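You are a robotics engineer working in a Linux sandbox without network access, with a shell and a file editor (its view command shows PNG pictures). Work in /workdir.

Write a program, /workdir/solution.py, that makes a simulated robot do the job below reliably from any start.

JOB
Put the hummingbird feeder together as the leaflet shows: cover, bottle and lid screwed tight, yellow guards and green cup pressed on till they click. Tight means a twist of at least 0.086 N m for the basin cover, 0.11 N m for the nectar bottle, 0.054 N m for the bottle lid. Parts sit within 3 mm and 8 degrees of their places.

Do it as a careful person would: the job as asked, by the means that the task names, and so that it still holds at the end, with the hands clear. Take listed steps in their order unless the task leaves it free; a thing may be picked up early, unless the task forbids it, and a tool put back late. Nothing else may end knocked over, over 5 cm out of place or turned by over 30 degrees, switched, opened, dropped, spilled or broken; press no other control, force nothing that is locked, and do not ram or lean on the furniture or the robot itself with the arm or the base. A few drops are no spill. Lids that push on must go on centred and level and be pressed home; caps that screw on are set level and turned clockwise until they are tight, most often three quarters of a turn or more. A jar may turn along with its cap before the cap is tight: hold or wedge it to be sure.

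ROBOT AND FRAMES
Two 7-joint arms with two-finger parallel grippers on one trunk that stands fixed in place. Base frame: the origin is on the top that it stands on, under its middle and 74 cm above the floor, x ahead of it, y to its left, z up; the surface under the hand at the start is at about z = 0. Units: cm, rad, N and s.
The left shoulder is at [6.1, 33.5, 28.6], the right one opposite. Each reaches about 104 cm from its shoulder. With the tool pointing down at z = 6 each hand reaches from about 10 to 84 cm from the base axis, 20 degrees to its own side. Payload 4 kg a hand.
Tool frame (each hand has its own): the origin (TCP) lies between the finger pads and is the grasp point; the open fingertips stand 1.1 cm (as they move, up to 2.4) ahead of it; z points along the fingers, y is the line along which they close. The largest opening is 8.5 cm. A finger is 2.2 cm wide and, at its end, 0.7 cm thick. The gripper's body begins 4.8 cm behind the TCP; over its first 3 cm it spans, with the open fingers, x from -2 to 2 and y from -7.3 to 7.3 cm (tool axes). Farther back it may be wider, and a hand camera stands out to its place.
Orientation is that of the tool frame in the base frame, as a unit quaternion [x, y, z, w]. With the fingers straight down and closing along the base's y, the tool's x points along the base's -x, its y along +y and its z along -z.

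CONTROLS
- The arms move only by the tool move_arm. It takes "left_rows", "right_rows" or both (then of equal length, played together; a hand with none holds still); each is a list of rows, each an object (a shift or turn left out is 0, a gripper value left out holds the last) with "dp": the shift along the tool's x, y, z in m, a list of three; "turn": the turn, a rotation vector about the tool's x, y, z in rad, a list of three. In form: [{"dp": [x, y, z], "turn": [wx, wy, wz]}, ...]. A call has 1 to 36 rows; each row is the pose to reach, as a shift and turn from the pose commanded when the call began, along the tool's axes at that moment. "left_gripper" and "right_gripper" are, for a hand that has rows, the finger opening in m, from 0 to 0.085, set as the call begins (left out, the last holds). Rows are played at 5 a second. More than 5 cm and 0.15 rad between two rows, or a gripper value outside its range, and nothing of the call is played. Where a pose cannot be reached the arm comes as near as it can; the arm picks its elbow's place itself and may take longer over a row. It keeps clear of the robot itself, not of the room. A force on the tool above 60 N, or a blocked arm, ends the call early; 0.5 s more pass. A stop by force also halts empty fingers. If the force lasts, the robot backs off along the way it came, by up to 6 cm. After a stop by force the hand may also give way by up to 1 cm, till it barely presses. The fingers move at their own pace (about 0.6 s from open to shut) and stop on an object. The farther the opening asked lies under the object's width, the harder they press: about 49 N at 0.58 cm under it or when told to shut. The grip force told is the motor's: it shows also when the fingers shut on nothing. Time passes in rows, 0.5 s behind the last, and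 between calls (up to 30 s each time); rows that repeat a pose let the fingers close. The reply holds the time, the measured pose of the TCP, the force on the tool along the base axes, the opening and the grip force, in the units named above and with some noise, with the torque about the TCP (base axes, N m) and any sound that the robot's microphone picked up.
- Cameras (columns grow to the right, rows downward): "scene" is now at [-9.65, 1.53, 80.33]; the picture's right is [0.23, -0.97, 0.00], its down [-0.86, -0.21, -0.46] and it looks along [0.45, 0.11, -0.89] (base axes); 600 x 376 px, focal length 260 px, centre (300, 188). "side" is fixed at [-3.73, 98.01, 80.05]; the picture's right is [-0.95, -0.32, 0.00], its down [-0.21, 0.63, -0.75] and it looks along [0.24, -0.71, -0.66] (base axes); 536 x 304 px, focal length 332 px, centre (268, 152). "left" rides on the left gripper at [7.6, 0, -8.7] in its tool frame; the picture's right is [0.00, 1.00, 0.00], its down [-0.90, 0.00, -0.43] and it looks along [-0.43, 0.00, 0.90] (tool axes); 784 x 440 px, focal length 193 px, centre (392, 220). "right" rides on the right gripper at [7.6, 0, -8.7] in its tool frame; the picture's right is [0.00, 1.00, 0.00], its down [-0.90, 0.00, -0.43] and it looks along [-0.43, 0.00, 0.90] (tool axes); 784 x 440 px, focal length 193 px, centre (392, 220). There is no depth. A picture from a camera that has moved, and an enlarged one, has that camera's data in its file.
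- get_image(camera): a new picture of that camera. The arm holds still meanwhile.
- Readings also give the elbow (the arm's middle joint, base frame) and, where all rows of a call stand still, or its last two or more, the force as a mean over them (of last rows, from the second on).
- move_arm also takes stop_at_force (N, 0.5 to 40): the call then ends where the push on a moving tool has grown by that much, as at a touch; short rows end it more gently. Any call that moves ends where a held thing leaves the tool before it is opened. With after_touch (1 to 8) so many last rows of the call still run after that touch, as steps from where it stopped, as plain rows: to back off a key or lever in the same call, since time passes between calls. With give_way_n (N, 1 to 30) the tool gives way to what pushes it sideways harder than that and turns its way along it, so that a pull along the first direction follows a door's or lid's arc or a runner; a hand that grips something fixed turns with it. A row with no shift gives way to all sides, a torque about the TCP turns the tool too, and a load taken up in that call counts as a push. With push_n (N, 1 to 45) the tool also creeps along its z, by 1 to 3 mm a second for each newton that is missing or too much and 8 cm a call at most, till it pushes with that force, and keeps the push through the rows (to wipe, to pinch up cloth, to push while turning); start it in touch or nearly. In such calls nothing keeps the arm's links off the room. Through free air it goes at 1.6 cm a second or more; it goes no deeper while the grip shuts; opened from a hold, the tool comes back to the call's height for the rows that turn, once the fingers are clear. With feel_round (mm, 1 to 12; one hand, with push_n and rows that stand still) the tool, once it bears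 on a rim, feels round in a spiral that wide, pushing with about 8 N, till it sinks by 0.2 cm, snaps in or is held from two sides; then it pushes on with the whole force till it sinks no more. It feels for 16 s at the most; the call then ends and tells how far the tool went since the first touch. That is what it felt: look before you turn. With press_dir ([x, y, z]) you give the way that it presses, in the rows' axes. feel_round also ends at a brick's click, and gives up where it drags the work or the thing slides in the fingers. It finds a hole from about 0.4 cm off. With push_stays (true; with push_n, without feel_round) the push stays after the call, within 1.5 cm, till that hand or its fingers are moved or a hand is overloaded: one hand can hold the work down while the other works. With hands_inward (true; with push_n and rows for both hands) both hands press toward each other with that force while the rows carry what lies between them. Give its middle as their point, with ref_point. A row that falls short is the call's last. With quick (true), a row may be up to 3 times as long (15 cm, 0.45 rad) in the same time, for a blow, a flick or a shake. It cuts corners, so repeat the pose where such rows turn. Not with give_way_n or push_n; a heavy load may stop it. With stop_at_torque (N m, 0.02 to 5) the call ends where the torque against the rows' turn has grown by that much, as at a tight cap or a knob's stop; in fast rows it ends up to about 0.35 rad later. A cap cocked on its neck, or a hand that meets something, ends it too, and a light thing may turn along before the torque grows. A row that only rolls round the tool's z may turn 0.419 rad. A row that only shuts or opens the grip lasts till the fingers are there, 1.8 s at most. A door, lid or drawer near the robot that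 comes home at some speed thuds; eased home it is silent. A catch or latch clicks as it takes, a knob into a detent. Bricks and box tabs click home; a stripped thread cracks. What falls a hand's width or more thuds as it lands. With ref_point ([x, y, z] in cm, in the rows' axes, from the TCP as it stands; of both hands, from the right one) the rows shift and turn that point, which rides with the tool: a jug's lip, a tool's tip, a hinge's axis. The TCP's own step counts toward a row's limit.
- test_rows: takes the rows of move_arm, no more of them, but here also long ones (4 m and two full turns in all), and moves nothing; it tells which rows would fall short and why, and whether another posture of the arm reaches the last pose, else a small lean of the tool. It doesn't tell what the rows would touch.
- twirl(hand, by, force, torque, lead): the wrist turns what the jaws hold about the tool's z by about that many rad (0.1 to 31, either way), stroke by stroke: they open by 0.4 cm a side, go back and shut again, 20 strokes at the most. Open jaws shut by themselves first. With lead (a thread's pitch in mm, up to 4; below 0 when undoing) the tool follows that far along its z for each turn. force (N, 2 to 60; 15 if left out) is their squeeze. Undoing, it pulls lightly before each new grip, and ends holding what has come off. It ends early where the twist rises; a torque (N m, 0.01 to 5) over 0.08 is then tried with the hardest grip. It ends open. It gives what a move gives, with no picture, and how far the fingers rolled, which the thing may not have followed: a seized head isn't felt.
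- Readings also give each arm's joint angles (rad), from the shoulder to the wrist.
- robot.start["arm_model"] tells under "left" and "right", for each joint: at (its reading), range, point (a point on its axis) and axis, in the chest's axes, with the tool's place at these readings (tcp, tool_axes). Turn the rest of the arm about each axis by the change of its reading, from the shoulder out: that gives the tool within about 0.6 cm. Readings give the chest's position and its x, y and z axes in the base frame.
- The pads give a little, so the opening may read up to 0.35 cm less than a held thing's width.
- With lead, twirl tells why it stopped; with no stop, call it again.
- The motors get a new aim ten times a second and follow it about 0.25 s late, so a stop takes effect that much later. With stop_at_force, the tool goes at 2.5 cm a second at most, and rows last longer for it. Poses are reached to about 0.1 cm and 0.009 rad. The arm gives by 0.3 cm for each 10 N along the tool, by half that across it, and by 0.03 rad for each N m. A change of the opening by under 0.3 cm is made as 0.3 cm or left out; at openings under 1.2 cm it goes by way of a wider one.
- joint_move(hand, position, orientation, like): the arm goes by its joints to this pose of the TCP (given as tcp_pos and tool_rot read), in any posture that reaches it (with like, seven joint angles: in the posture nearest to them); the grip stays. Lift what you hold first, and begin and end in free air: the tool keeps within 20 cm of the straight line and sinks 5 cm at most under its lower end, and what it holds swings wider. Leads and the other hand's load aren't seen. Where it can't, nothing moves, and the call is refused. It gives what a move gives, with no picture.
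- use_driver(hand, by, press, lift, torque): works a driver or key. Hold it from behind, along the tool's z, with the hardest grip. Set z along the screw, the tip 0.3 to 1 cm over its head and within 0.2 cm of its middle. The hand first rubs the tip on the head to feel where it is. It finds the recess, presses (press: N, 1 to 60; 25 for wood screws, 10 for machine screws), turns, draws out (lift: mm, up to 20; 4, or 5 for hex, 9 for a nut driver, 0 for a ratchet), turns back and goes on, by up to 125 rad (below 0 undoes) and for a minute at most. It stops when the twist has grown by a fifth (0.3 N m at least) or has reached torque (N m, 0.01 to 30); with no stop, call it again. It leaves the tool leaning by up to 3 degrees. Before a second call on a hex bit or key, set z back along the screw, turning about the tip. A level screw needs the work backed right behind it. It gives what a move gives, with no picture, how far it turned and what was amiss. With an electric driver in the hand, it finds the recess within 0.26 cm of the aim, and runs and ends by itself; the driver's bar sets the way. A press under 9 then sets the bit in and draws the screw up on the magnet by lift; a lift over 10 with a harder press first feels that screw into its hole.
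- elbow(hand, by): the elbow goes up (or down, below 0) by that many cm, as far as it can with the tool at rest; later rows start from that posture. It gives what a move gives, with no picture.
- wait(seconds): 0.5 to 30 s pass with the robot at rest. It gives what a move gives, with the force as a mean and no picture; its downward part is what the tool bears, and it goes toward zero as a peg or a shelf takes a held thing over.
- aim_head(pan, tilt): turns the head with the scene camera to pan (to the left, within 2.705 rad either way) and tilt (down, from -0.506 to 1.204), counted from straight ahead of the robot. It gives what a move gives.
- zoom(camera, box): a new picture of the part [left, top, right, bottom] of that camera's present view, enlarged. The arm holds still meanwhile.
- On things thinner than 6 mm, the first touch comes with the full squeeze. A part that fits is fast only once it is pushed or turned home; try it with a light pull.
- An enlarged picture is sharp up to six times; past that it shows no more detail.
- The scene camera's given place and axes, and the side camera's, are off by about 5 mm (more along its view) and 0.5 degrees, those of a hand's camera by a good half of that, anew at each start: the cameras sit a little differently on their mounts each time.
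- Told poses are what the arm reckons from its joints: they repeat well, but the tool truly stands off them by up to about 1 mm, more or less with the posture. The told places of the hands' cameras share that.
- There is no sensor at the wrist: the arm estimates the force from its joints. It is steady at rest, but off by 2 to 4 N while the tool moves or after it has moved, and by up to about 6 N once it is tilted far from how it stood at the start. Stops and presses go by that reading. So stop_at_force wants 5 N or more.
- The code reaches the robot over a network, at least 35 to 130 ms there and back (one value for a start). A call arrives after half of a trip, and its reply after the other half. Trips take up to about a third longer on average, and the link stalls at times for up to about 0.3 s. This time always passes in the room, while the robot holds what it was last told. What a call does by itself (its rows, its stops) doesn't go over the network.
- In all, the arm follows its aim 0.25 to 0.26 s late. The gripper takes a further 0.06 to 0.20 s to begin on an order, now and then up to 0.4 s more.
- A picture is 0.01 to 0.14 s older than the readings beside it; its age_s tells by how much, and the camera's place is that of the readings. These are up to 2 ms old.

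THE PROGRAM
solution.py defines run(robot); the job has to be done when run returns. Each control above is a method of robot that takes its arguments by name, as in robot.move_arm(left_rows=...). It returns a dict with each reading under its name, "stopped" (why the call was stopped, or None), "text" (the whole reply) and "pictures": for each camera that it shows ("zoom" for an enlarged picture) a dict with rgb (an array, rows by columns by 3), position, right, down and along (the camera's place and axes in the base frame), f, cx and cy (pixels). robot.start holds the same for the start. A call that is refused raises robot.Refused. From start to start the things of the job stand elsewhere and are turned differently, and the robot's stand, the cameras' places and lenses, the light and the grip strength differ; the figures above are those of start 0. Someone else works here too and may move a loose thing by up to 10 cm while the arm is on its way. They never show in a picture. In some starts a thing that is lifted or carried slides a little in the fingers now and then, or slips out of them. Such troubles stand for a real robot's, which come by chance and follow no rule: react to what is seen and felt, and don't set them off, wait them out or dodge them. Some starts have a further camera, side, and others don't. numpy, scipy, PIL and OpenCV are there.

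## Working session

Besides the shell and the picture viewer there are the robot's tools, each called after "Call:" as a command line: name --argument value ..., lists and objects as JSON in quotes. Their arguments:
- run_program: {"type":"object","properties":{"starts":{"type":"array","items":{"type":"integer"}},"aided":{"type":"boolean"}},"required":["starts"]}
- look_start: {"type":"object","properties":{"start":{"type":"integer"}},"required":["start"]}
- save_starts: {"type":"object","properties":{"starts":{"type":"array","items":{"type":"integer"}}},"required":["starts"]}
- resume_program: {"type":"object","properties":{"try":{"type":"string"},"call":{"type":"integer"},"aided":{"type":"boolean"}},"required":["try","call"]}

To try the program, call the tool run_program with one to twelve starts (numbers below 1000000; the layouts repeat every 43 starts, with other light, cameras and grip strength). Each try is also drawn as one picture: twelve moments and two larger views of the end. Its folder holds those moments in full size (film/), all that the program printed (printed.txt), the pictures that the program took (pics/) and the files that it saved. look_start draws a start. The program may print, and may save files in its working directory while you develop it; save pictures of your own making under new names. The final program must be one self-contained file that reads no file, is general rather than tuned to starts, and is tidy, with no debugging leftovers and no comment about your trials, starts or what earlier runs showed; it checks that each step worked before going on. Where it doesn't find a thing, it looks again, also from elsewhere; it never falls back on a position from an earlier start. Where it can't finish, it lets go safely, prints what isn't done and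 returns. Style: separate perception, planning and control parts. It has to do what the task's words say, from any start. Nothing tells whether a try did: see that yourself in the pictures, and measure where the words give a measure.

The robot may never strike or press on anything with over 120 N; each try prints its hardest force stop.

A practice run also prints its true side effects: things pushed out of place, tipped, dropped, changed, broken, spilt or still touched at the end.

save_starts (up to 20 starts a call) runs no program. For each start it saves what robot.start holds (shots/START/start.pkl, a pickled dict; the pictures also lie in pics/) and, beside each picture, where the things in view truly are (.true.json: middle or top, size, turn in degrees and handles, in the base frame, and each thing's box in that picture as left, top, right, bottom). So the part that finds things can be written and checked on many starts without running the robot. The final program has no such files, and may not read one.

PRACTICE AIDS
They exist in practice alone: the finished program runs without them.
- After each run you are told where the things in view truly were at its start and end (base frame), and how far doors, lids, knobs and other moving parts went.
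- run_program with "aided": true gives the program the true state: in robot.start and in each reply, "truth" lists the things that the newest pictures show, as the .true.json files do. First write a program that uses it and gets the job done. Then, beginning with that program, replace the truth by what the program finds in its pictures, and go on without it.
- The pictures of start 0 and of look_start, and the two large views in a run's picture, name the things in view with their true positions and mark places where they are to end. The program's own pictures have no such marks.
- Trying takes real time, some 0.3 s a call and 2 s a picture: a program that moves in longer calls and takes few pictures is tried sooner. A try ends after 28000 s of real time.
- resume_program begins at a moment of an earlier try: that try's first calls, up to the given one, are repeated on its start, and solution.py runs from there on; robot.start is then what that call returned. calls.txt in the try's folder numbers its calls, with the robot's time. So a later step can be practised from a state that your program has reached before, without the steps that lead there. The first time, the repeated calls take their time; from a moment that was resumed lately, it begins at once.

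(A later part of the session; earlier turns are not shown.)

```bash
cd /workdir && cat src/10_geometry.py src/20_parts.py
```

```text
"""Assembles the hummingbird feeder in the order of its leaflet.

Units are cm, rad and N. A pose is a 4 x 4 matrix in the robot's base frame.
A part's own frame has its origin in the middle of its underside and z along its axis.
"""
from dataclasses import dataclass, field

import cv2
import numpy as np
from scipy.optimize import least_squares
from scipy.spatial import ConvexHull
from scipy.spatial.transform import Rotation

HANDS = ("left", "right")
UP = np.array([0.0, 0.0, 1.0])


# ======================================================================================
# Geometry
# ======================================================================================

def norm(v):
    return np.linalg.norm(v, axis=-1)


def unit(v):
    v = np.asarray(v, float)
    return v / np.maximum(norm(v)[..., None], 1e-12)


def wrap(angle, period=2 * np.pi):
    return (angle + period / 2) % period - period / 2


def heading(angle):
    return np.array([np.cos(angle), np.sin(angle), 0.0])


def azimuth(v):
    return np.arctan2(v[..., 1], v[..., 0])


def shift(x=0.0, y=0.0, z=0.0):
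    pose = np.eye(4)
    pose[:3, 3] = x, y, z
    return pose


def turn(x=0.0, y=0.0, z=0.0):
    """A pure rotation, given as a rotation vector."""
    pose = np.eye(4)
    pose[:3, :3] = Rotation.from_rotvec([x, y, z]).as_matrix()
    return pose


def inverse(pose):
    return np.linalg.inv(pose)


def apply(pose, points):
    """Points moved by a pose, or by each of a stack of poses."""
    return points @ np.swapaxes(pose[..., :3, :3], -1, -2) + pose[..., None, :3, 3]


def rotation_vector(pose):
    return Rotation.from_matrix(pose[..., :3, :3]).as_rotvec()


def tilt_of(pose):
    return np.arccos(np.clip(pose[2, 2], -1, 1))


def yaw_of(pose):
    return azimuth(pose[:3, 0])


def standing(place, yaw=0.0, z=0.0):
    return shift(place[0], place[1], z) @ turn(z=yaw)


def pointing_down(place, yaw, lean=0.0):
    """Tool pose with the camera's side toward yaw; a lean lays the wrist over toward that side."""
    return shift(*place) @ turn(z=yaw) @ turn(y=lean) @ turn(x=np.pi)


def segment_distance(points, a, b):
    along = np.clip((points - a) @ (b - a) / max((b - a) @ (b - a), 1e-9), 0, 1)
    return norm(points - a - along[..., None] * (b - a))


# ======================================================================================
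# What the parts and the gripper look like
# ======================================================================================

def lathe(*profile, at=(0.0, 0.0, 0.0), sides=64):
    """Corner points of a convex solid of revolution with the given (radius, height) profile."""
    around = np.array([heading(a) for a in np.arange(sides) * 2 * np.pi / sides])
    return np.vstack([radius * around + height * UP for radius, height in profile]) + at


def box(xs, ys, zs):
    return np.array([(x, y, z) for x in xs for y in ys for z in zs], float)


def repeated(piece, times):
    return [apply(turn(z=2 * np.pi * i / times), piece) for i in range(times)]


def hoop(inner, outer, bottom, top, sides=40):
    """A ring as convex segments."""
    return repeated(np.array([r * heading(a) + z * UP for r in (inner, outer) for z in (bottom, top)
                              for a in (0, 2 * np.pi / sides)]), sides)


@dataclass(eq=False)
class Kind:
    """A kind of part.

    layers: (tone, convex pieces) whose outlines show in that tone of a picture.
    solids: (inner radius, outer radius, bottom, top) of rings that enclose it.
    blob: its most telling spot: (height on the axis, radii that have the first layer's tone,
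        radii that lack it).
    grip: (radius, height, width, lowest fingertip height) of the place where it is held upright.
    seat: the height of its underside in the finished feeder.
    period: the turn after which it looks the same, 0 if it is round.
    rests: the (tilt, height of the origin) in which it may lie on the table.
    """
    name: str
    layers: list
    solids: list
    blob: tuple
    grip: tuple = ()
    seat: float = 0.0
    period: float = 0.0
    rests: tuple = ((0.0, 0.0),)
    count: int = 1

    @property
    def radius(self):
        return max(solid[1] for solid in self.solids)

    @property
    def height(self):
        return max(solid[3] for solid in self.solids)

    @property
    def pieces(self):
        return [piece for _, pieces in self.layers for piece in pieces]

    @property
    def surface(self):
        """Points all over its outside."""
        return np.vstack([lathe(*[(outer, z) for z in np.linspace(bottom, top, 2 + int((top - bottom) / 3))],
                                sides=6 + int(2 * outer)) for _, outer, bottom, top in self.solids])


PORT_RADIUS, PORT_TIP, NECK_TIP, RIDGE_TOP = 4.4, 2.85, 2.9, 1.3
FLANGE = lathe((6.2, 1.5), (6.2, 1.6))
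PORT = lathe((0.32, 1.2), (0.32, 2.68), (0.2, 2.82), at=(PORT_RADIUS, 0, 0), sides=16)

BASIN = Kind(
    "feeder basin",
    [("red", [lathe((4.2, 0), (5.25, 1.5), (5.25, 3.4)), FLANGE]), ("gleam", hoop(4.95, 5.25, 3.4, 3.4))],
    [(0, 6.2, 0, 1.6), (4.9, 5.3, 0, 3.4)], (1.7, (0, 5), (7, 8)), grip=(5.1, 2.7, 0.35, 1.9))
RING = Kind(
    "perch ring",
    [("red", hoop(8.1, 8.7, 0, 1) + hoop(5.7, 6.16, 0, 1)),
     ("red", repeated(box((6.2, 8.1), (-0.33, 0.33), (0.3, 0.7)), 4))],
    [(8.1, 8.7, 0, 1), (5.7, 6.2, 0, 1)], (0.5, (8, 8.8), (9.6, 10.6)), grip=(8.38, 0.6, 0.7, 0.15),
    seat=1.6, period=np.pi / 2)
COVER = Kind(
    "basin cover",
    [("red", [lathe((6.15, 0), (6.15, 1.05), (6.05, 1.15))]), ("dark", [lathe((0.87, NECK_TIP))]),
     ("shade", repeated(PORT, 4))],
    [(0, 6.15, 0, 1.2), (0, 1.3, 0, NECK_TIP)], (0.7, (1.5, 5.5), (6.8, 7.8)), grip=(0, 2.2, 2.6, 1.45),
    seat=2.58, period=np.pi / 2)
FLOWER = Kind(
    "port flower",
    [("white", [lathe((1.1, 0.75))] + repeated(lathe((0.52, 0.75), at=(0.96, 0, 0), sides=20), 6))],
    [(0, 1.5, 0, 0.8)], (0.7, (0.5, 1.2), (1.9, 2.5)), grip=(0, 0.45, 2.72, 0.1),
    seat=3.8, period=np.pi / 3, count=4)
GUARD = Kind(
    "bee guard",
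    [("yellow", [lathe((0.745, 0), (0.745, 1.08), (0.7, 1.17), (0.53, 1.35), (0.15, 1.4), sides=32)])],
    [(0, 0.75, 0, 1.4)], (0.7, (0, 0.55), (1.3, 1.9)), grip=(0, 0.6, 1.48, 0.25), seat=4.6, count=4)
SEAL = Kind(
    "seal ring",
    [("dark", hoop(1.365, 2, 0, 0.39, sides=32))],
    [(0, 2, 0, 0.4)], (0.2, (1.35, 2), (2.3, 2.7)), grip=(0, 0.2, 3.1, -0.4),
    seat=3.8, rests=((0.0, RIDGE_TOP), (0.0, 0.0)))
BLOCK = Kind(
    "drying block",
    [("wood", [box((-3, 3), (-2.5, 2.5), (0, 0.5)), box((-0.5, 0.5), (-2.5, 2.5), (0.5, RIDGE_TOP))])],
    [(0, 3.9, 0, 0.5), (0, 1, 0, RIDGE_TOP)], (0.5, (0, 2.8), (4.3, 5.3)), period=np.pi)
BOTTLE = Kind(
    "nectar bottle",
    [("red", [lathe((1.97, 0), (1.97, 1.55))]), ("pale", [lathe((1.87, 1.55), (2.55, 3.4), (2.55, 12.5))])],
    [(0, 2, 0, 1.5), (0, 2.6, 1.5, 12.5)], (0.8, (0, 1.1), (3, 3.8)), grip=(0, 11.5, 5.12, 10.2),
    seat=4.2, rests=((np.pi / 2, 2.6), (0.0, 0.0)))
LID = Kind(
    "bottle lid",
    [("red", [lathe((3, 0), (3, 1.16), (2.8, 1.27)), lathe((0.375, 1.4), (0.375, 2.4), sides=16)])],
    [(0, 3, 0, 1.4), (0, 0.4, 0, 2.4)], (0.7, (0, 2.5), (3.7, 4.5)), grip=(0, 0.8, 5.93, 0.2), seat=15.8)
MOAT = Kind(
    "ant moat",
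    [("green", [lathe((1.68, 0), (1.68, 1)), lathe((2.06, 1), (2.06, 1.3), (2.5, 3.6)),
                lathe((0.4, 3.6), (0.4, 4.7), (0.2, 6.5), sides=12)])],
    [(0, 2.5, 0, 3.6), (0, 1, 0, 6.6)], (2.2, (0, 1.7), (3.6, 4.4)), grip=(0, 3.3, 4.97, 2.1),
    seat=17.2, rests=((np.radians(81), 1.88), (0.0, 0.0)))
KINDS = (COVER, RING, BASIN, LID, BOTTLE, MOAT, BLOCK, SEAL, FLOWER, GUARD)

# The leaflet's frame lies in the middle of its foot line, with x toward its prop.
LEAFLET_HALF_WIDTH, LEAFLET_DEPTH = 21.0, 19.3
LEAFLET_RISE = np.array([13.4, 0.0, 26.5])
LEAFLET_FOOT = box((0, LEAFLET_DEPTH), (-LEAFLET_HALF_WIDTH, LEAFLET_HALF_WIDTH), (0,))
LEAFLET_FACE = np.vstack([LEAFLET_FOOT[:2], LEAFLET_FOOT[:2] + LEAFLET_RISE])


@dataclass(eq=False)
class Thing:
    kind: Kind
    pose: np.ndarray
    score: float = 1.0

    @property
    def place(self):
        return self.pose[:3, 3]

    @property
    def middle(self):
        return self.place + self.pose[:3, 2] * self.kind.height / 2

    @property
    def upright(self):
        return tilt_of(self.pose) < 0.3

    @property
    def top(self):
        return apply(self.pose, self.kind.surface)[:, 2].max()

    def distance(self, points):
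        local = apply(inverse(self.pose), points)
        radius, height = norm(local[..., :2]), local[..., 2]
        gaps = []
        for inner, outer, bottom, top in self.kind.solids:
            across = np.maximum(radius - outer, inner - radius if inner else -np.inf)
            along = np.maximum(bottom - height, height - top)
            gaps.append(np.hypot(np.maximum(across, 0), np.maximum(along, 0))
                        + np.minimum(np.maximum(across, along), 0))
        return np.min(gaps, axis=0)

    def floor_distance(self, places):
        """The distance from its footprint, seen from above."""
        inset = self.pose[:3, 2] * min(self.kind.radius, self.kind.height / 2) * 0.6
        ends = self.place + inset, self.place + self.pose[:3, 2] * self.kind.height - inset
        return segment_distance(places[..., :2], ends[0][:2], ends[1][:2]) - self.kind.radius


PAD_HALF_WIDTH = 1.1
FULL_OPENING = 8.5


def tip_reach(opening):
    """How far the fingertips stand ahead of the TCP; the fingers swing on 5.715 cm links."""
    return 2.44 - 5.715 + np.sqrt(5.715 ** 2 - (opening / 2 - 0.55) ** 2)


def pad_linings(opening):
    """The dark rubber on the two pads, in the tool frame."""
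    tip = tip_reach(opening)
    edge = [(PAD_HALF_WIDTH - 0.5 + 0.5 * np.cos(a), tip - 0.5 + 0.5 * np.sin(a)) for a in np.linspace(0, np.pi / 2, 5)]
    return repeated(np.array([(side * x, opening / 2 + y, z) for x, z in edge + [(PAD_HALF_WIDTH, tip - 3.75)]
                              for side in (-1, 1) for y in (0.03, 0.17)]), 2)


def gripper_pieces(opening):
    """All of the gripper that its own camera sees, in the tool frame."""
    tip, half, across = tip_reach(opening), opening / 2, (-PAD_HALF_WIDTH, PAD_HALF_WIDTH)
    pad = box(across, (half, half + 0.76), (tip - 3.75, tip))
    back = box(across, (half + 0.7, half + 1.35), (tip - 3.9, tip - 0.6))
    links = np.vstack([box((-1.5, 1.5), (half, half + 3.4), (tip - 3.8, tip - 5)), box((-2, 2), (0.6, 7.2), (-9.3,))])
    return repeated(pad, 2) + repeated(back, 2) + repeated(links, 2) + [box((-2, 2), (-3.2, 3.2), (-9.3, -4.9))]


def finger_spheres(opening):
    """Rows of (x, y, z, radius) in the tool frame that cover the two fingers."""
    tip, half = tip_reach(opening), opening / 2
    one = [(x, half + 0.36, tip - 0.36, 0.36) for x in (-0.74, 0, 0.74)]
    one += [(x, half + 0.68, tip - back, 0.68) for x in (-0.45, 0.45) for back in (1.2, 2.3, 3.4)]
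    return np.vstack([one, np.multiply(one, (1, -1, 1, 1))])


def hand_spheres(opening):
    """Rows of (x, y, z, radius) in the tool frame that cover the gripper's body, camera and wrist."""
    tip, half = tip_reach(opening), opening / 2
    one = [(0, half + 1.9, tip - 5.4, 1.5), (0, 4.2 + half / 2.6, tip - 7.6, 1.7), (0, 5.4, tip - 9.8, 1.8),
           (0, 1.8, -7.4, 2.6), (6, 3, -15.3, 2.6)]
    middle = [(0, 0, -11.8, 4.1), (8, 0, -10.1, 2.2), (5, 0, -12, 1.5), (-4.4, 0, -10.3, 2.3),
              (0, 0, -17, 4.8), (0, 0, -23, 4.8)]
    return np.vstack([one, np.multiply(one, (1, -1, 1, 1)), middle])
```

```bash
cd /workdir && cat src/30_vision.py src/35_scene.py
```

```text
# ======================================================================================
# Perception: finding parts and fitting their outlines in single pictures
# ======================================================================================

def excess(a, b):
    return (a - b) / (a + b + 16)


# For each tone: how it follows from red, green and blue, and the step that counts as an edge.
TONES = {
    "red": (lambda r, g, b: excess(r, g), 0.14),
    "yellow": (lambda r, g, b: excess(np.minimum(r, g), b), 0.14),
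    "green": (lambda r, g, b: excess(g, np.maximum(r, b)), 0.07),
    "wood": (lambda r, g, b: excess(r, b), 0.08),
    "white": (lambda r, g, b: np.log(np.minimum(g, b) + 30), 0.12),
    "dark": (lambda r, g, b: -np.log(r + 30), 0.2),
    "pale": (lambda r, g, b: np.log(b + 30), 0.03),
    "gleam": (lambda r, g, b: np.log(r + 30), 0.06),
    "shade": (lambda r, g, b: np.log(r + 30), 0.04),
}
# Outlines that only the light draws: they help a fit but prove nothing. A shade may fall either way.
LIGHT_TONES = ("gleam", "shade")


class View:
    """A picture with its camera, and with the regions in which something is known to be in the way."""

    def __init__(self, picture):
        self.rgb = cv2.GaussianBlur(np.float32(picture["rgb"]), (0, 0), 0.6)
        self.place = np.array(picture["position"], float)
        self.axes = np.column_stack([picture["right"], picture["down"], picture["along"]])
        self.focal = picture["f"]
        self.centre = np.array([picture["cx"], picture["cy"]]) - 0.5
        self.clear = np.ones(self.rgb.shape[:2], np.uint8)
        self.tones = {}

    def depth(self, points):
        return (points - self.place) @ self.axes[:, 2]

    def project(self, points):
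        local = (points - self.place) @ self.axes
        return self.centre + self.focal * local[..., :2] / np.maximum(local[..., 2:], 1e-3)

    def pixel_size(self, point):
        return max(self.depth(point), 1.0) / self.focal

    def sample(self, tone, pixels):
        if tone not in self.tones:
            self.tones[tone] = TONES[tone][0](*cv2.split(self.rgb))
        return self.read(self.tones[tone], pixels, cv2.INTER_LINEAR, cv2.BORDER_REPLICATE)

    def shows(self, pixels):
        return self.read(self.clear, pixels, cv2.INTER_NEAREST, cv2.BORDER_CONSTANT) > 0

    @staticmethod
    def read(image, pixels, interpolation, border):
        grid = np.float32(np.clip(pixels, -100, 1e4)).reshape(len(pixels), -1, 2)
        if not grid.size:
            return np.zeros(pixels.shape[:-1])
        return cv2.remap(image, grid, None, interpolation, borderMode=border).reshape(pixels.shape[:-1])

    def paint(self, mask, pieces, pose, value):
        """Fills the silhouettes of convex pieces into a mask and returns their corners in turn."""
        rims = []
        for piece in pieces:
            points = apply(pose, piece)
            points = points[self.depth(points) > 0.5]
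            if len(points) > 2:
                pixels = np.float32(self.project(points))
                order = cv2.convexHull(pixels, returnPoints=False)[:, 0]
                cv2.fillConvexPoly(mask, np.int32(np.round(np.clip(pixels[order], -3e4, 3e4) * 8)), value, shift=3)
                rims.append(points[order])
        return rims

    def hide(self, pieces, pose):
        self.paint(self.clear, pieces, pose, 0)

    def outline(self, pieces, pose):
        """Points on the joint silhouette of the pieces, their outward normals in the picture,
        and the share of the silhouette that is in plain view."""
        mask = np.zeros_like(self.clear)
        rims = self.paint(mask, pieces, pose, 1)
        if not rims:
            return np.zeros((0, 3)), np.zeros((0, 2)), 0.0
        starts, ends = np.vstack(rims), np.vstack([np.roll(rim, -1, 0) for rim in rims])
        sides = self.project(ends) - self.project(starts)
        run = np.append(0, np.cumsum(norm(sides)))
        count = int(np.clip(run[-1], 12, 110 + 8 * len(pieces)))
        side, part = np.divmod(np.interp((np.arange(count) + 0.5) / count * run[-1], run, np.arange(len(run))), 1)
        side = np.minimum(side.astype(int), len(sides) - 1)
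        points = starts[side] + part[:, None] * (ends - starts)[side]
        normals = unit(sides[side, ::-1] * [1, -1])
        pixels = self.project(points)
        outer = self.read(mask, pixels + 1.6 * normals, cv2.INTER_NEAREST, cv2.BORDER_CONSTANT) == 0
        seen = outer & self.shows(pixels + 3 * normals) & self.shows(pixels - 3 * normals)
        return points[seen], normals[seen], seen.sum() / max(outer.sum(), 1)

    def steps(self, tone, pixels, normals, gap):
        """How sharply the tone falls along the normals, in units of the step that counts as an edge."""
        fall = self.sample(tone, pixels - gap * normals) - self.sample(tone, pixels + gap * normals)
        return (np.abs(fall) if tone == "shade" else fall) / TONES[tone][1]

    def edges(self, tone, points, normals, reach):
        """The offset in pixels to the best edge within reach of each point, and its strength."""
        offsets = np.linspace(-reach, reach, 25)
        spacing = offsets[1] - offsets[0]
        pixels = self.project(points)[:, None] + offsets[:, None] * normals[:, None]
        steps = self.steps(tone, pixels, normals[:, None], max(1.4, spacing)) * self.shows(pixels)
        best = np.argmax(steps * (1 - 0.6 * (offsets / reach) ** 2), axis=1)
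        strength = steps[np.arange(len(best)), best]
        near = np.abs(offsets - offsets[best, None]) <= max(2.5, 1.5 * spacing)
        weights = np.maximum(steps - 0.5 * strength[:, None], 1e-6) * near
        return weights @ offsets / weights.sum(axis=1), strength


@dataclass
class Fit:
    """A fitted pose; for each layer, the share of its outline in view and of that on an edge."""
    pose: np.ndarray
    seen: np.ndarray
    support: np.ndarray


def fit_outline(view, layers, pose, frame, spread, reach):
    """Moves a model until its outlines lie on the picture's edges.

    spread: how far it is expected to be off, along and about the frame's axes; 0 holds it fast.
    reach: how far from the outline an edge is sought at first.
    """
    free = np.flatnonzero(spread)
    prior = np.diag(1 / np.asarray(spread, float)[free] ** 2)
    pixel = view.pixel_size(frame[:3, 3])
    fine = max(2.5, 0.1 / pixel)
    nudges = [frame @ shift(*d[:3]) @ turn(*d[3:]) @ inverse(frame) for d in 1e-3 * np.eye(6)[free]]
    change, result = np.zeros(6), pose
    for span in [*np.geomspace(max(reach / pixel, fine), fine, 4), fine]:
        slopes, misses, weights, seen, support = [], [], [], [], []
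        for tone, pieces in layers:
            points, normals, share = view.outline(pieces, result)
            seen.append(share)
            if not len(points):
                support.append(0.0)
                continue
            offsets, strength = view.edges(tone, points, normals, span)
            support.append(np.mean((strength > 1) & (np.abs(offsets) < 0.55 * fine)))
            moves = [view.project(apply(nudge, points)) - view.project(points) for nudge in nudges]
            slopes.append(1e3 * np.einsum("kni,ni->nk", moves, normals))
            misses.append(offsets)
            weights.append(np.clip(strength - 0.5, 0, 1.5) * min(1.0, 12 * share / len(points)))
        if not slopes:
            break
        slopes, misses, weights = np.vstack(slopes), np.hstack(misses), np.hstack(weights)
        step = np.zeros(len(free))
        for scale in span * np.array([1.0, 0.5, 0.3, 0.25]):
            trust = weights / (1 + ((misses - slopes @ step) / scale) ** 2) ** 2 / (0.3 * span) ** 2
            step = np.linalg.solve(slopes.T * trust @ slopes + prior, slopes.T * trust @ misses - prior @ change[free])
        change[free] += step
        result = frame @ shift(*change[:3]) @ turn(*change[3:]) @ inverse(frame) @ pose
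    return Fit(result, np.array(seen), np.array(support))


def outline_match(view, layers, pose, gap):
    """A quick, tolerant measure of how well the outlines lie on edges."""
    total = 0.0
    for tone, pieces in layers:
        points, normals, _ = view.outline(pieces, pose)
        if len(points):
            steps = view.steps(tone, view.project(points), normals, max(1.5, gap / view.pixel_size(points[0])))
            total += np.tanh(steps / 3).sum() / max(len(points), 10)
    return total


def spot_blobs(view, kind, height, middle, radius):
    """Likely places of a kind's blob on the level at that height, best first."""
    _, inner, outer = kind.blob
    tone = kind.layers[0][0]
    cell = float(np.clip(outer[0] / 10, 0.2, 0.4))
    cells = np.arange(-radius - outer[1], radius + outer[1], cell)
    level = np.stack([*np.meshgrid(cells + middle[0], cells + middle[1]), np.full((len(cells),) * 2, height)], -1)
    pixels = view.project(level)
    shown = np.float32(view.shows(pixels) & (view.depth(level) > 1))
    values = np.float32(view.sample(tone, pixels)) * shown
    span = np.arange(-np.ceil(outer[1] / cell), np.ceil(outer[1] / cell) + 1) * cell
    distance = np.hypot(*np.meshgrid(span, span))
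    means, valid = [], norm(level[..., :2] - middle[:2]) <= radius
    for low, high in (inner, outer):
        kernel = np.float32((distance >= low) & (distance <= high))
        share = cv2.filter2D(shown, -1, kernel / kernel.sum())
        means.append(cv2.filter2D(values, -1, kernel / kernel.sum()) / np.maximum(share, 0.05))
        valid &= share > 0.2
    response = np.float32((means[0] - means[1]) * valid)
    peaks = (response > 0.7 * TONES[tone][1]) & (response >= cv2.dilate(response, np.ones((9, 9))))
    return level[peaks][np.argsort(-response[peaks])]


def fit_resting(view, kind, pose, reach, rise=0.0):
    """Fits a part that rests on a level surface; its score tells how well the picture bears it out."""
    turns = 0.3 if kind.period or tilt_of(pose) > 0.3 else 0.0
    frame = shift(*Thing(kind, pose).middle)
    fit = fit_outline(view, kind.layers, pose, frame, (5, 5, rise, 0, 0, turns), reach)
    telling = [i for i, (tone, _) in enumerate(kind.layers) if tone not in LIGHT_TONES]
    score = np.mean((fit.support * np.minimum(1, fit.seen / 0.5))[telling])
    return Thing(kind, fit.pose, float(score))


def fit_any_turn(view, kind, spot, tilt, height):
    """Fits a resting part that has its blob near the spot and may be turned any way."""
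    lying = tilt > 0.3
    if kind.period and not lying:
        pose = standing(spot, 0, height)
        spot = fit_outline(view, kind.layers[:1], pose, pose, (5, 5, 0, 0, 0, 0), 0.8).pose[:3, 3]
    yaws = np.arange(0, 2 * np.pi, 0.2) if lying else np.arange(0, max(kind.period, 0.01), 0.07)
    poses = [standing(spot, yaw, height) @ shift(x=-kind.blob[0] * np.sin(tilt)) @ turn(y=tilt) for yaw in yaws]
    layers = kind.layers if lying else kind.layers[1:] or kind.layers
    matches = [outline_match(view, layers, pose, 0.5 if lying else 0.15) for pose in poses]
    fits = [fit_resting(view, kind, poses[i], 0.8 if lying or not kind.period else 0.35)
            for i in np.argsort(matches)[-3 if lying else -1:]]
    return max(fits, key=lambda thing: thing.score)


def detect(view, kind, middle, radius, allowed):
    """Parts of a kind that may rest within a circle, at spots that are allowed, best first."""
    found = []
    for tilt, height in kind.rests:
        spots = spot_blobs(view, kind, height + kind.blob[0] * np.cos(tilt), middle, radius)
        for spot in spots[allowed(spots)][:2 * kind.count + 2]:
            found.append(fit_any_turn(view, kind, spot, tilt, height))
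    return sorted(found, key=lambda thing: -thing.score)


def find_leaflet(view, reach):
    """The pose of the leaflet: a light, printed rectangle that leans back from the table."""
    along, margin = np.linspace(0.06, 0.94, 9), 0.035
    rim = [[(t, 0 + d) for t in along] + [(t, 1 - d) for t in along] + [(0 + d, t) for t in along]
           + [(1 - d, t) for t in along] for d in (margin, -margin)]
    sheet = [(u, v) for u in along for v in along]
    corner, across = LEAFLET_FACE[0], LEAFLET_FACE[1] - LEAFLET_FACE[0]
    inside, outside, sheet = (corner + np.array(uv) @ [across, LEAFLET_RISE] for uv in (*rim, sheet))
    cells = np.arange(-reach, reach, 1.5)
    places = np.stack([*np.meshgrid(cells, cells), np.zeros((len(cells),) * 2)], -1).reshape(-1, 3)
    places = places[(norm(places) < reach) & view.shows(view.project(places))]
    candidates = []
    for yaw in np.arange(0, 2 * np.pi, np.pi / 36):
        facing = places[unit(places - view.place)[:, :2] @ heading(yaw)[:2] > 0.1]
        if len(facing):
            pixels = [view.project(facing[:, None] + apply(turn(z=yaw), probe)) for probe in (inside, outside)]
            fall = np.tanh(4 * (view.sample("white", pixels[0]) - view.sample("white", pixels[1])))
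            match = (fall * view.shows(pixels[0]) * view.shows(pixels[1])).mean(axis=1)
            candidates += [(match[i], standing(facing[i], yaw)) for i in np.argsort(match)[-8:]]
    best, best_match = None, 0.3
    for match, pose in candidates:
        pixels = view.project(apply(pose, sheet))
        red = view.sample("red", pixels)
        if match > best_match and 0.03 < np.mean(red > np.median(red) + 0.15) < 0.4:
            best, best_match = pose, match
    if best is None:
        return None
    return fit_outline(view, [("white", [LEAFLET_FACE])], best, best, (2, 2, 0, 0, 0, 0.1), 1.5).pose


# ======================================================================================
# Perception: what lies where on the table
# ======================================================================================

GOOD_SCORE = 0.62


class Scene:
    """The things found so far. Those in mounted make up the feeder, basin first."""

    def __init__(self, shoulders):
        self.shoulders = shoulders
        self.things, self.mounted = [], []
        self.held = None
        self.leaflet = None
        self.area = None

    def loose(self, kind):
        return [t for t in self.things if t.kind is kind and t not in self.mounted and t is not self.held]

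    def fitted(self, kind):
        return [t for t in self.mounted if t.kind is kind]

    def missing(self):
        return [kind for kind in KINDS if sum(t.kind is kind for t in self.things) < kind.count]

    def obstacles(self):
        return [t for t in self.things if t is not self.held]

    def outline_area(self):
        """Takes the hull of all that stands on the table as the area known to be table and free of walls."""
        points = [apply(t.pose, t.kind.surface) for t in self.things]
        points += [apply(self.leaflet, LEAFLET_FOOT), np.array(self.shoulders), np.zeros((1, 3))]
        self.area = ConvexHull(np.vstack(points)[:, :2]).equations

    def outside(self, points):
        """How far points lie outside the known area, seen from above."""
        if self.area is None:
            return np.zeros(points.shape[:-1])
        return (points[..., :2] @ self.area[:, :2].T + self.area[:, 2]).max(axis=-1)

    def leaflet_distance(self, points):
        if self.leaflet is None:
            return np.full(points.shape[:-1], np.inf)
        x, y, z = np.moveaxis(apply(inverse(self.leaflet), points), -1, 0)
        slope = unit(LEAFLET_RISE)
        profile = np.max([z * slope[0] - x * slope[2], z - LEAFLET_RISE[2], x - LEAFLET_DEPTH], axis=0)
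        beside = np.abs(y) - LEAFLET_HALF_WIDTH
        return np.hypot(np.maximum(profile, 0), np.maximum(beside, 0)) + np.minimum(np.maximum(profile, beside), 0)

    def hide_leaflet(self, view):
        if self.leaflet is not None:
            view.hide([np.vstack([LEAFLET_FACE, LEAFLET_FOOT]) * (1, 1.04, 1.04)], self.leaflet)

    def update(self, view, middle, radius, kinds=KINDS):
        """Refits the loose things within a circle, and seeks those that are missing or have been
        moved. Returns the things that the view bears out."""
        for thing in self.mounted:
            view.hide(thing.kind.pieces, thing.pose)
        borne_out, doubted = [], []
        for thing in [t for kind in kinds for t in self.loose(kind) if norm((t.middle - middle)[:2]) < radius]:
            again = fit_resting(view, thing.kind, thing.pose, 0.6)
            if again.score > GOOD_SCORE + 0.1:
                thing.pose, thing.score = again.pose, again.score
                borne_out.append(thing)
            elif view.outline(thing.kind.layers[0][1], thing.pose)[2] > 0.4:
                doubted.append(thing)
        for kind in kinds:
            if kind not in self.missing() and all(t.kind is not kind for t in doubted):
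                continue
            for found in detect(view, kind, middle, radius + 8, lambda spots: self.vacant(kind, spots, doubted)):
                if found.score < GOOD_SCORE or not self.vacant(kind, found.middle[None], doubted)[0]:
                    continue
                former = min((t for t in doubted if t.kind is kind), default=None,
                             key=lambda t: norm(t.middle - found.middle))
                if former and (kind not in self.missing() or norm(former.middle - found.middle) < 3):
                    doubted.remove(former)
                    former.pose, former.score = found.pose, found.score
                    borne_out.append(former)
                elif kind in self.missing():
                    self.things.append(found)
                    borne_out.append(found)
        return borne_out

    def vacant(self, kind, spots, doubted):
        """Whether a part of the kind could lie at the spots, for all that is known of the rest."""
        free = self.outside(spots) < 15
        for other in self.obstacles():
            if other not in doubted and {kind, other.kind} != {SEAL, BLOCK}:
                free &= other.floor_distance(spots) > 0
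        if kind is SEAL:
            blocks = [norm((spots - block.place)[:, :2]) < 2.5 for block in self.loose(BLOCK)]
            free &= np.any(blocks, axis=0) == (spots[:, 2] > 1)
        return free

    def ports(self):
        """The places of the four ports, on the table's level."""
        cover = self.fitted(COVER)[0]
        return [(cover.place + PORT_RADIUS * heading(yaw_of(cover.pose) + i * np.pi / 2)) * (1, 1, 0)
                for i in range(4)]

    def seats(self, kind):
        """The places on the feeder, on the table's level, that still lack a part of the kind."""
        places = self.ports() if kind.count > 1 else [self.mounted[0].place * (1, 1, 0)]
        return [p for p in places if all(norm((t.place - p)[:2]) > 1 for t in self.fitted(kind))]

    def feeder(self):
        """The parts put together so far, as one thing."""
        basin = self.mounted[0]
        if not self.fitted(COVER):
            return Thing(BASIN, basin.pose)
        pose = standing(basin.place, yaw_of(self.fitted(COVER)[0].pose), basin.place[2])
        rim, neck, ports = ([piece + COVER.seat * UP for piece in pieces] for _, pieces in COVER.layers)
        layers = [("red", rim + [FLANGE])] + ([] if self.fitted(BOTTLE) else [("dark", neck)])
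        covered = {kind: [any(norm((t.place - place)[:2]) < 1 for t in self.fitted(kind)) for place in self.ports()]
                   for kind in (FLOWER, GUARD)}
        pegs = [np.maximum(port, (-np.inf, -np.inf, GUARD.seat * flower))
                for port, flower, guard in zip(ports, covered[FLOWER], covered[GUARD]) if not guard]
        guards = repeated(GUARD.pieces[0] + (PORT_RADIUS, 0, GUARD.seat), 4)
        guards = [piece for piece, there in zip(guards, covered[GUARD]) if there]
        layers += [layer for layer in (("shade", pegs), ("yellow", guards)) if layer[1]]
        period = np.pi / 2 if len(self.fitted(FLOWER)) % 4 == len(guards) % 4 == 0 else 2 * np.pi
        return Thing(Kind("feeder", layers, COVER.solids, (3.2, (1.5, 5.5), (10, 11)), period=period), pose)

    def track_feeder(self, view, turned=False):
        """Refits the feeder, or seeks it if it has been moved or turned. Tells whether it was found."""
        feeder = self.feeder()
        found = None if turned else fit_resting(view, feeder.kind, feeder.pose, 0.5)
        if turned or found.score < GOOD_SCORE:
            others = [fit_any_turn(view, feeder.kind, feeder.place, 0, 0)]
            if others[0].score < GOOD_SCORE:
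                others += detect(view, feeder.kind, feeder.place, 14, lambda spots: self.outside(spots) < 15)
            found = max(others, key=lambda thing: thing.score)
        if found.score < GOOD_SCORE - 0.15:
            return False
        for thing in self.mounted:
            thing.pose = found.pose @ inverse(feeder.pose) @ thing.pose
        return True
```

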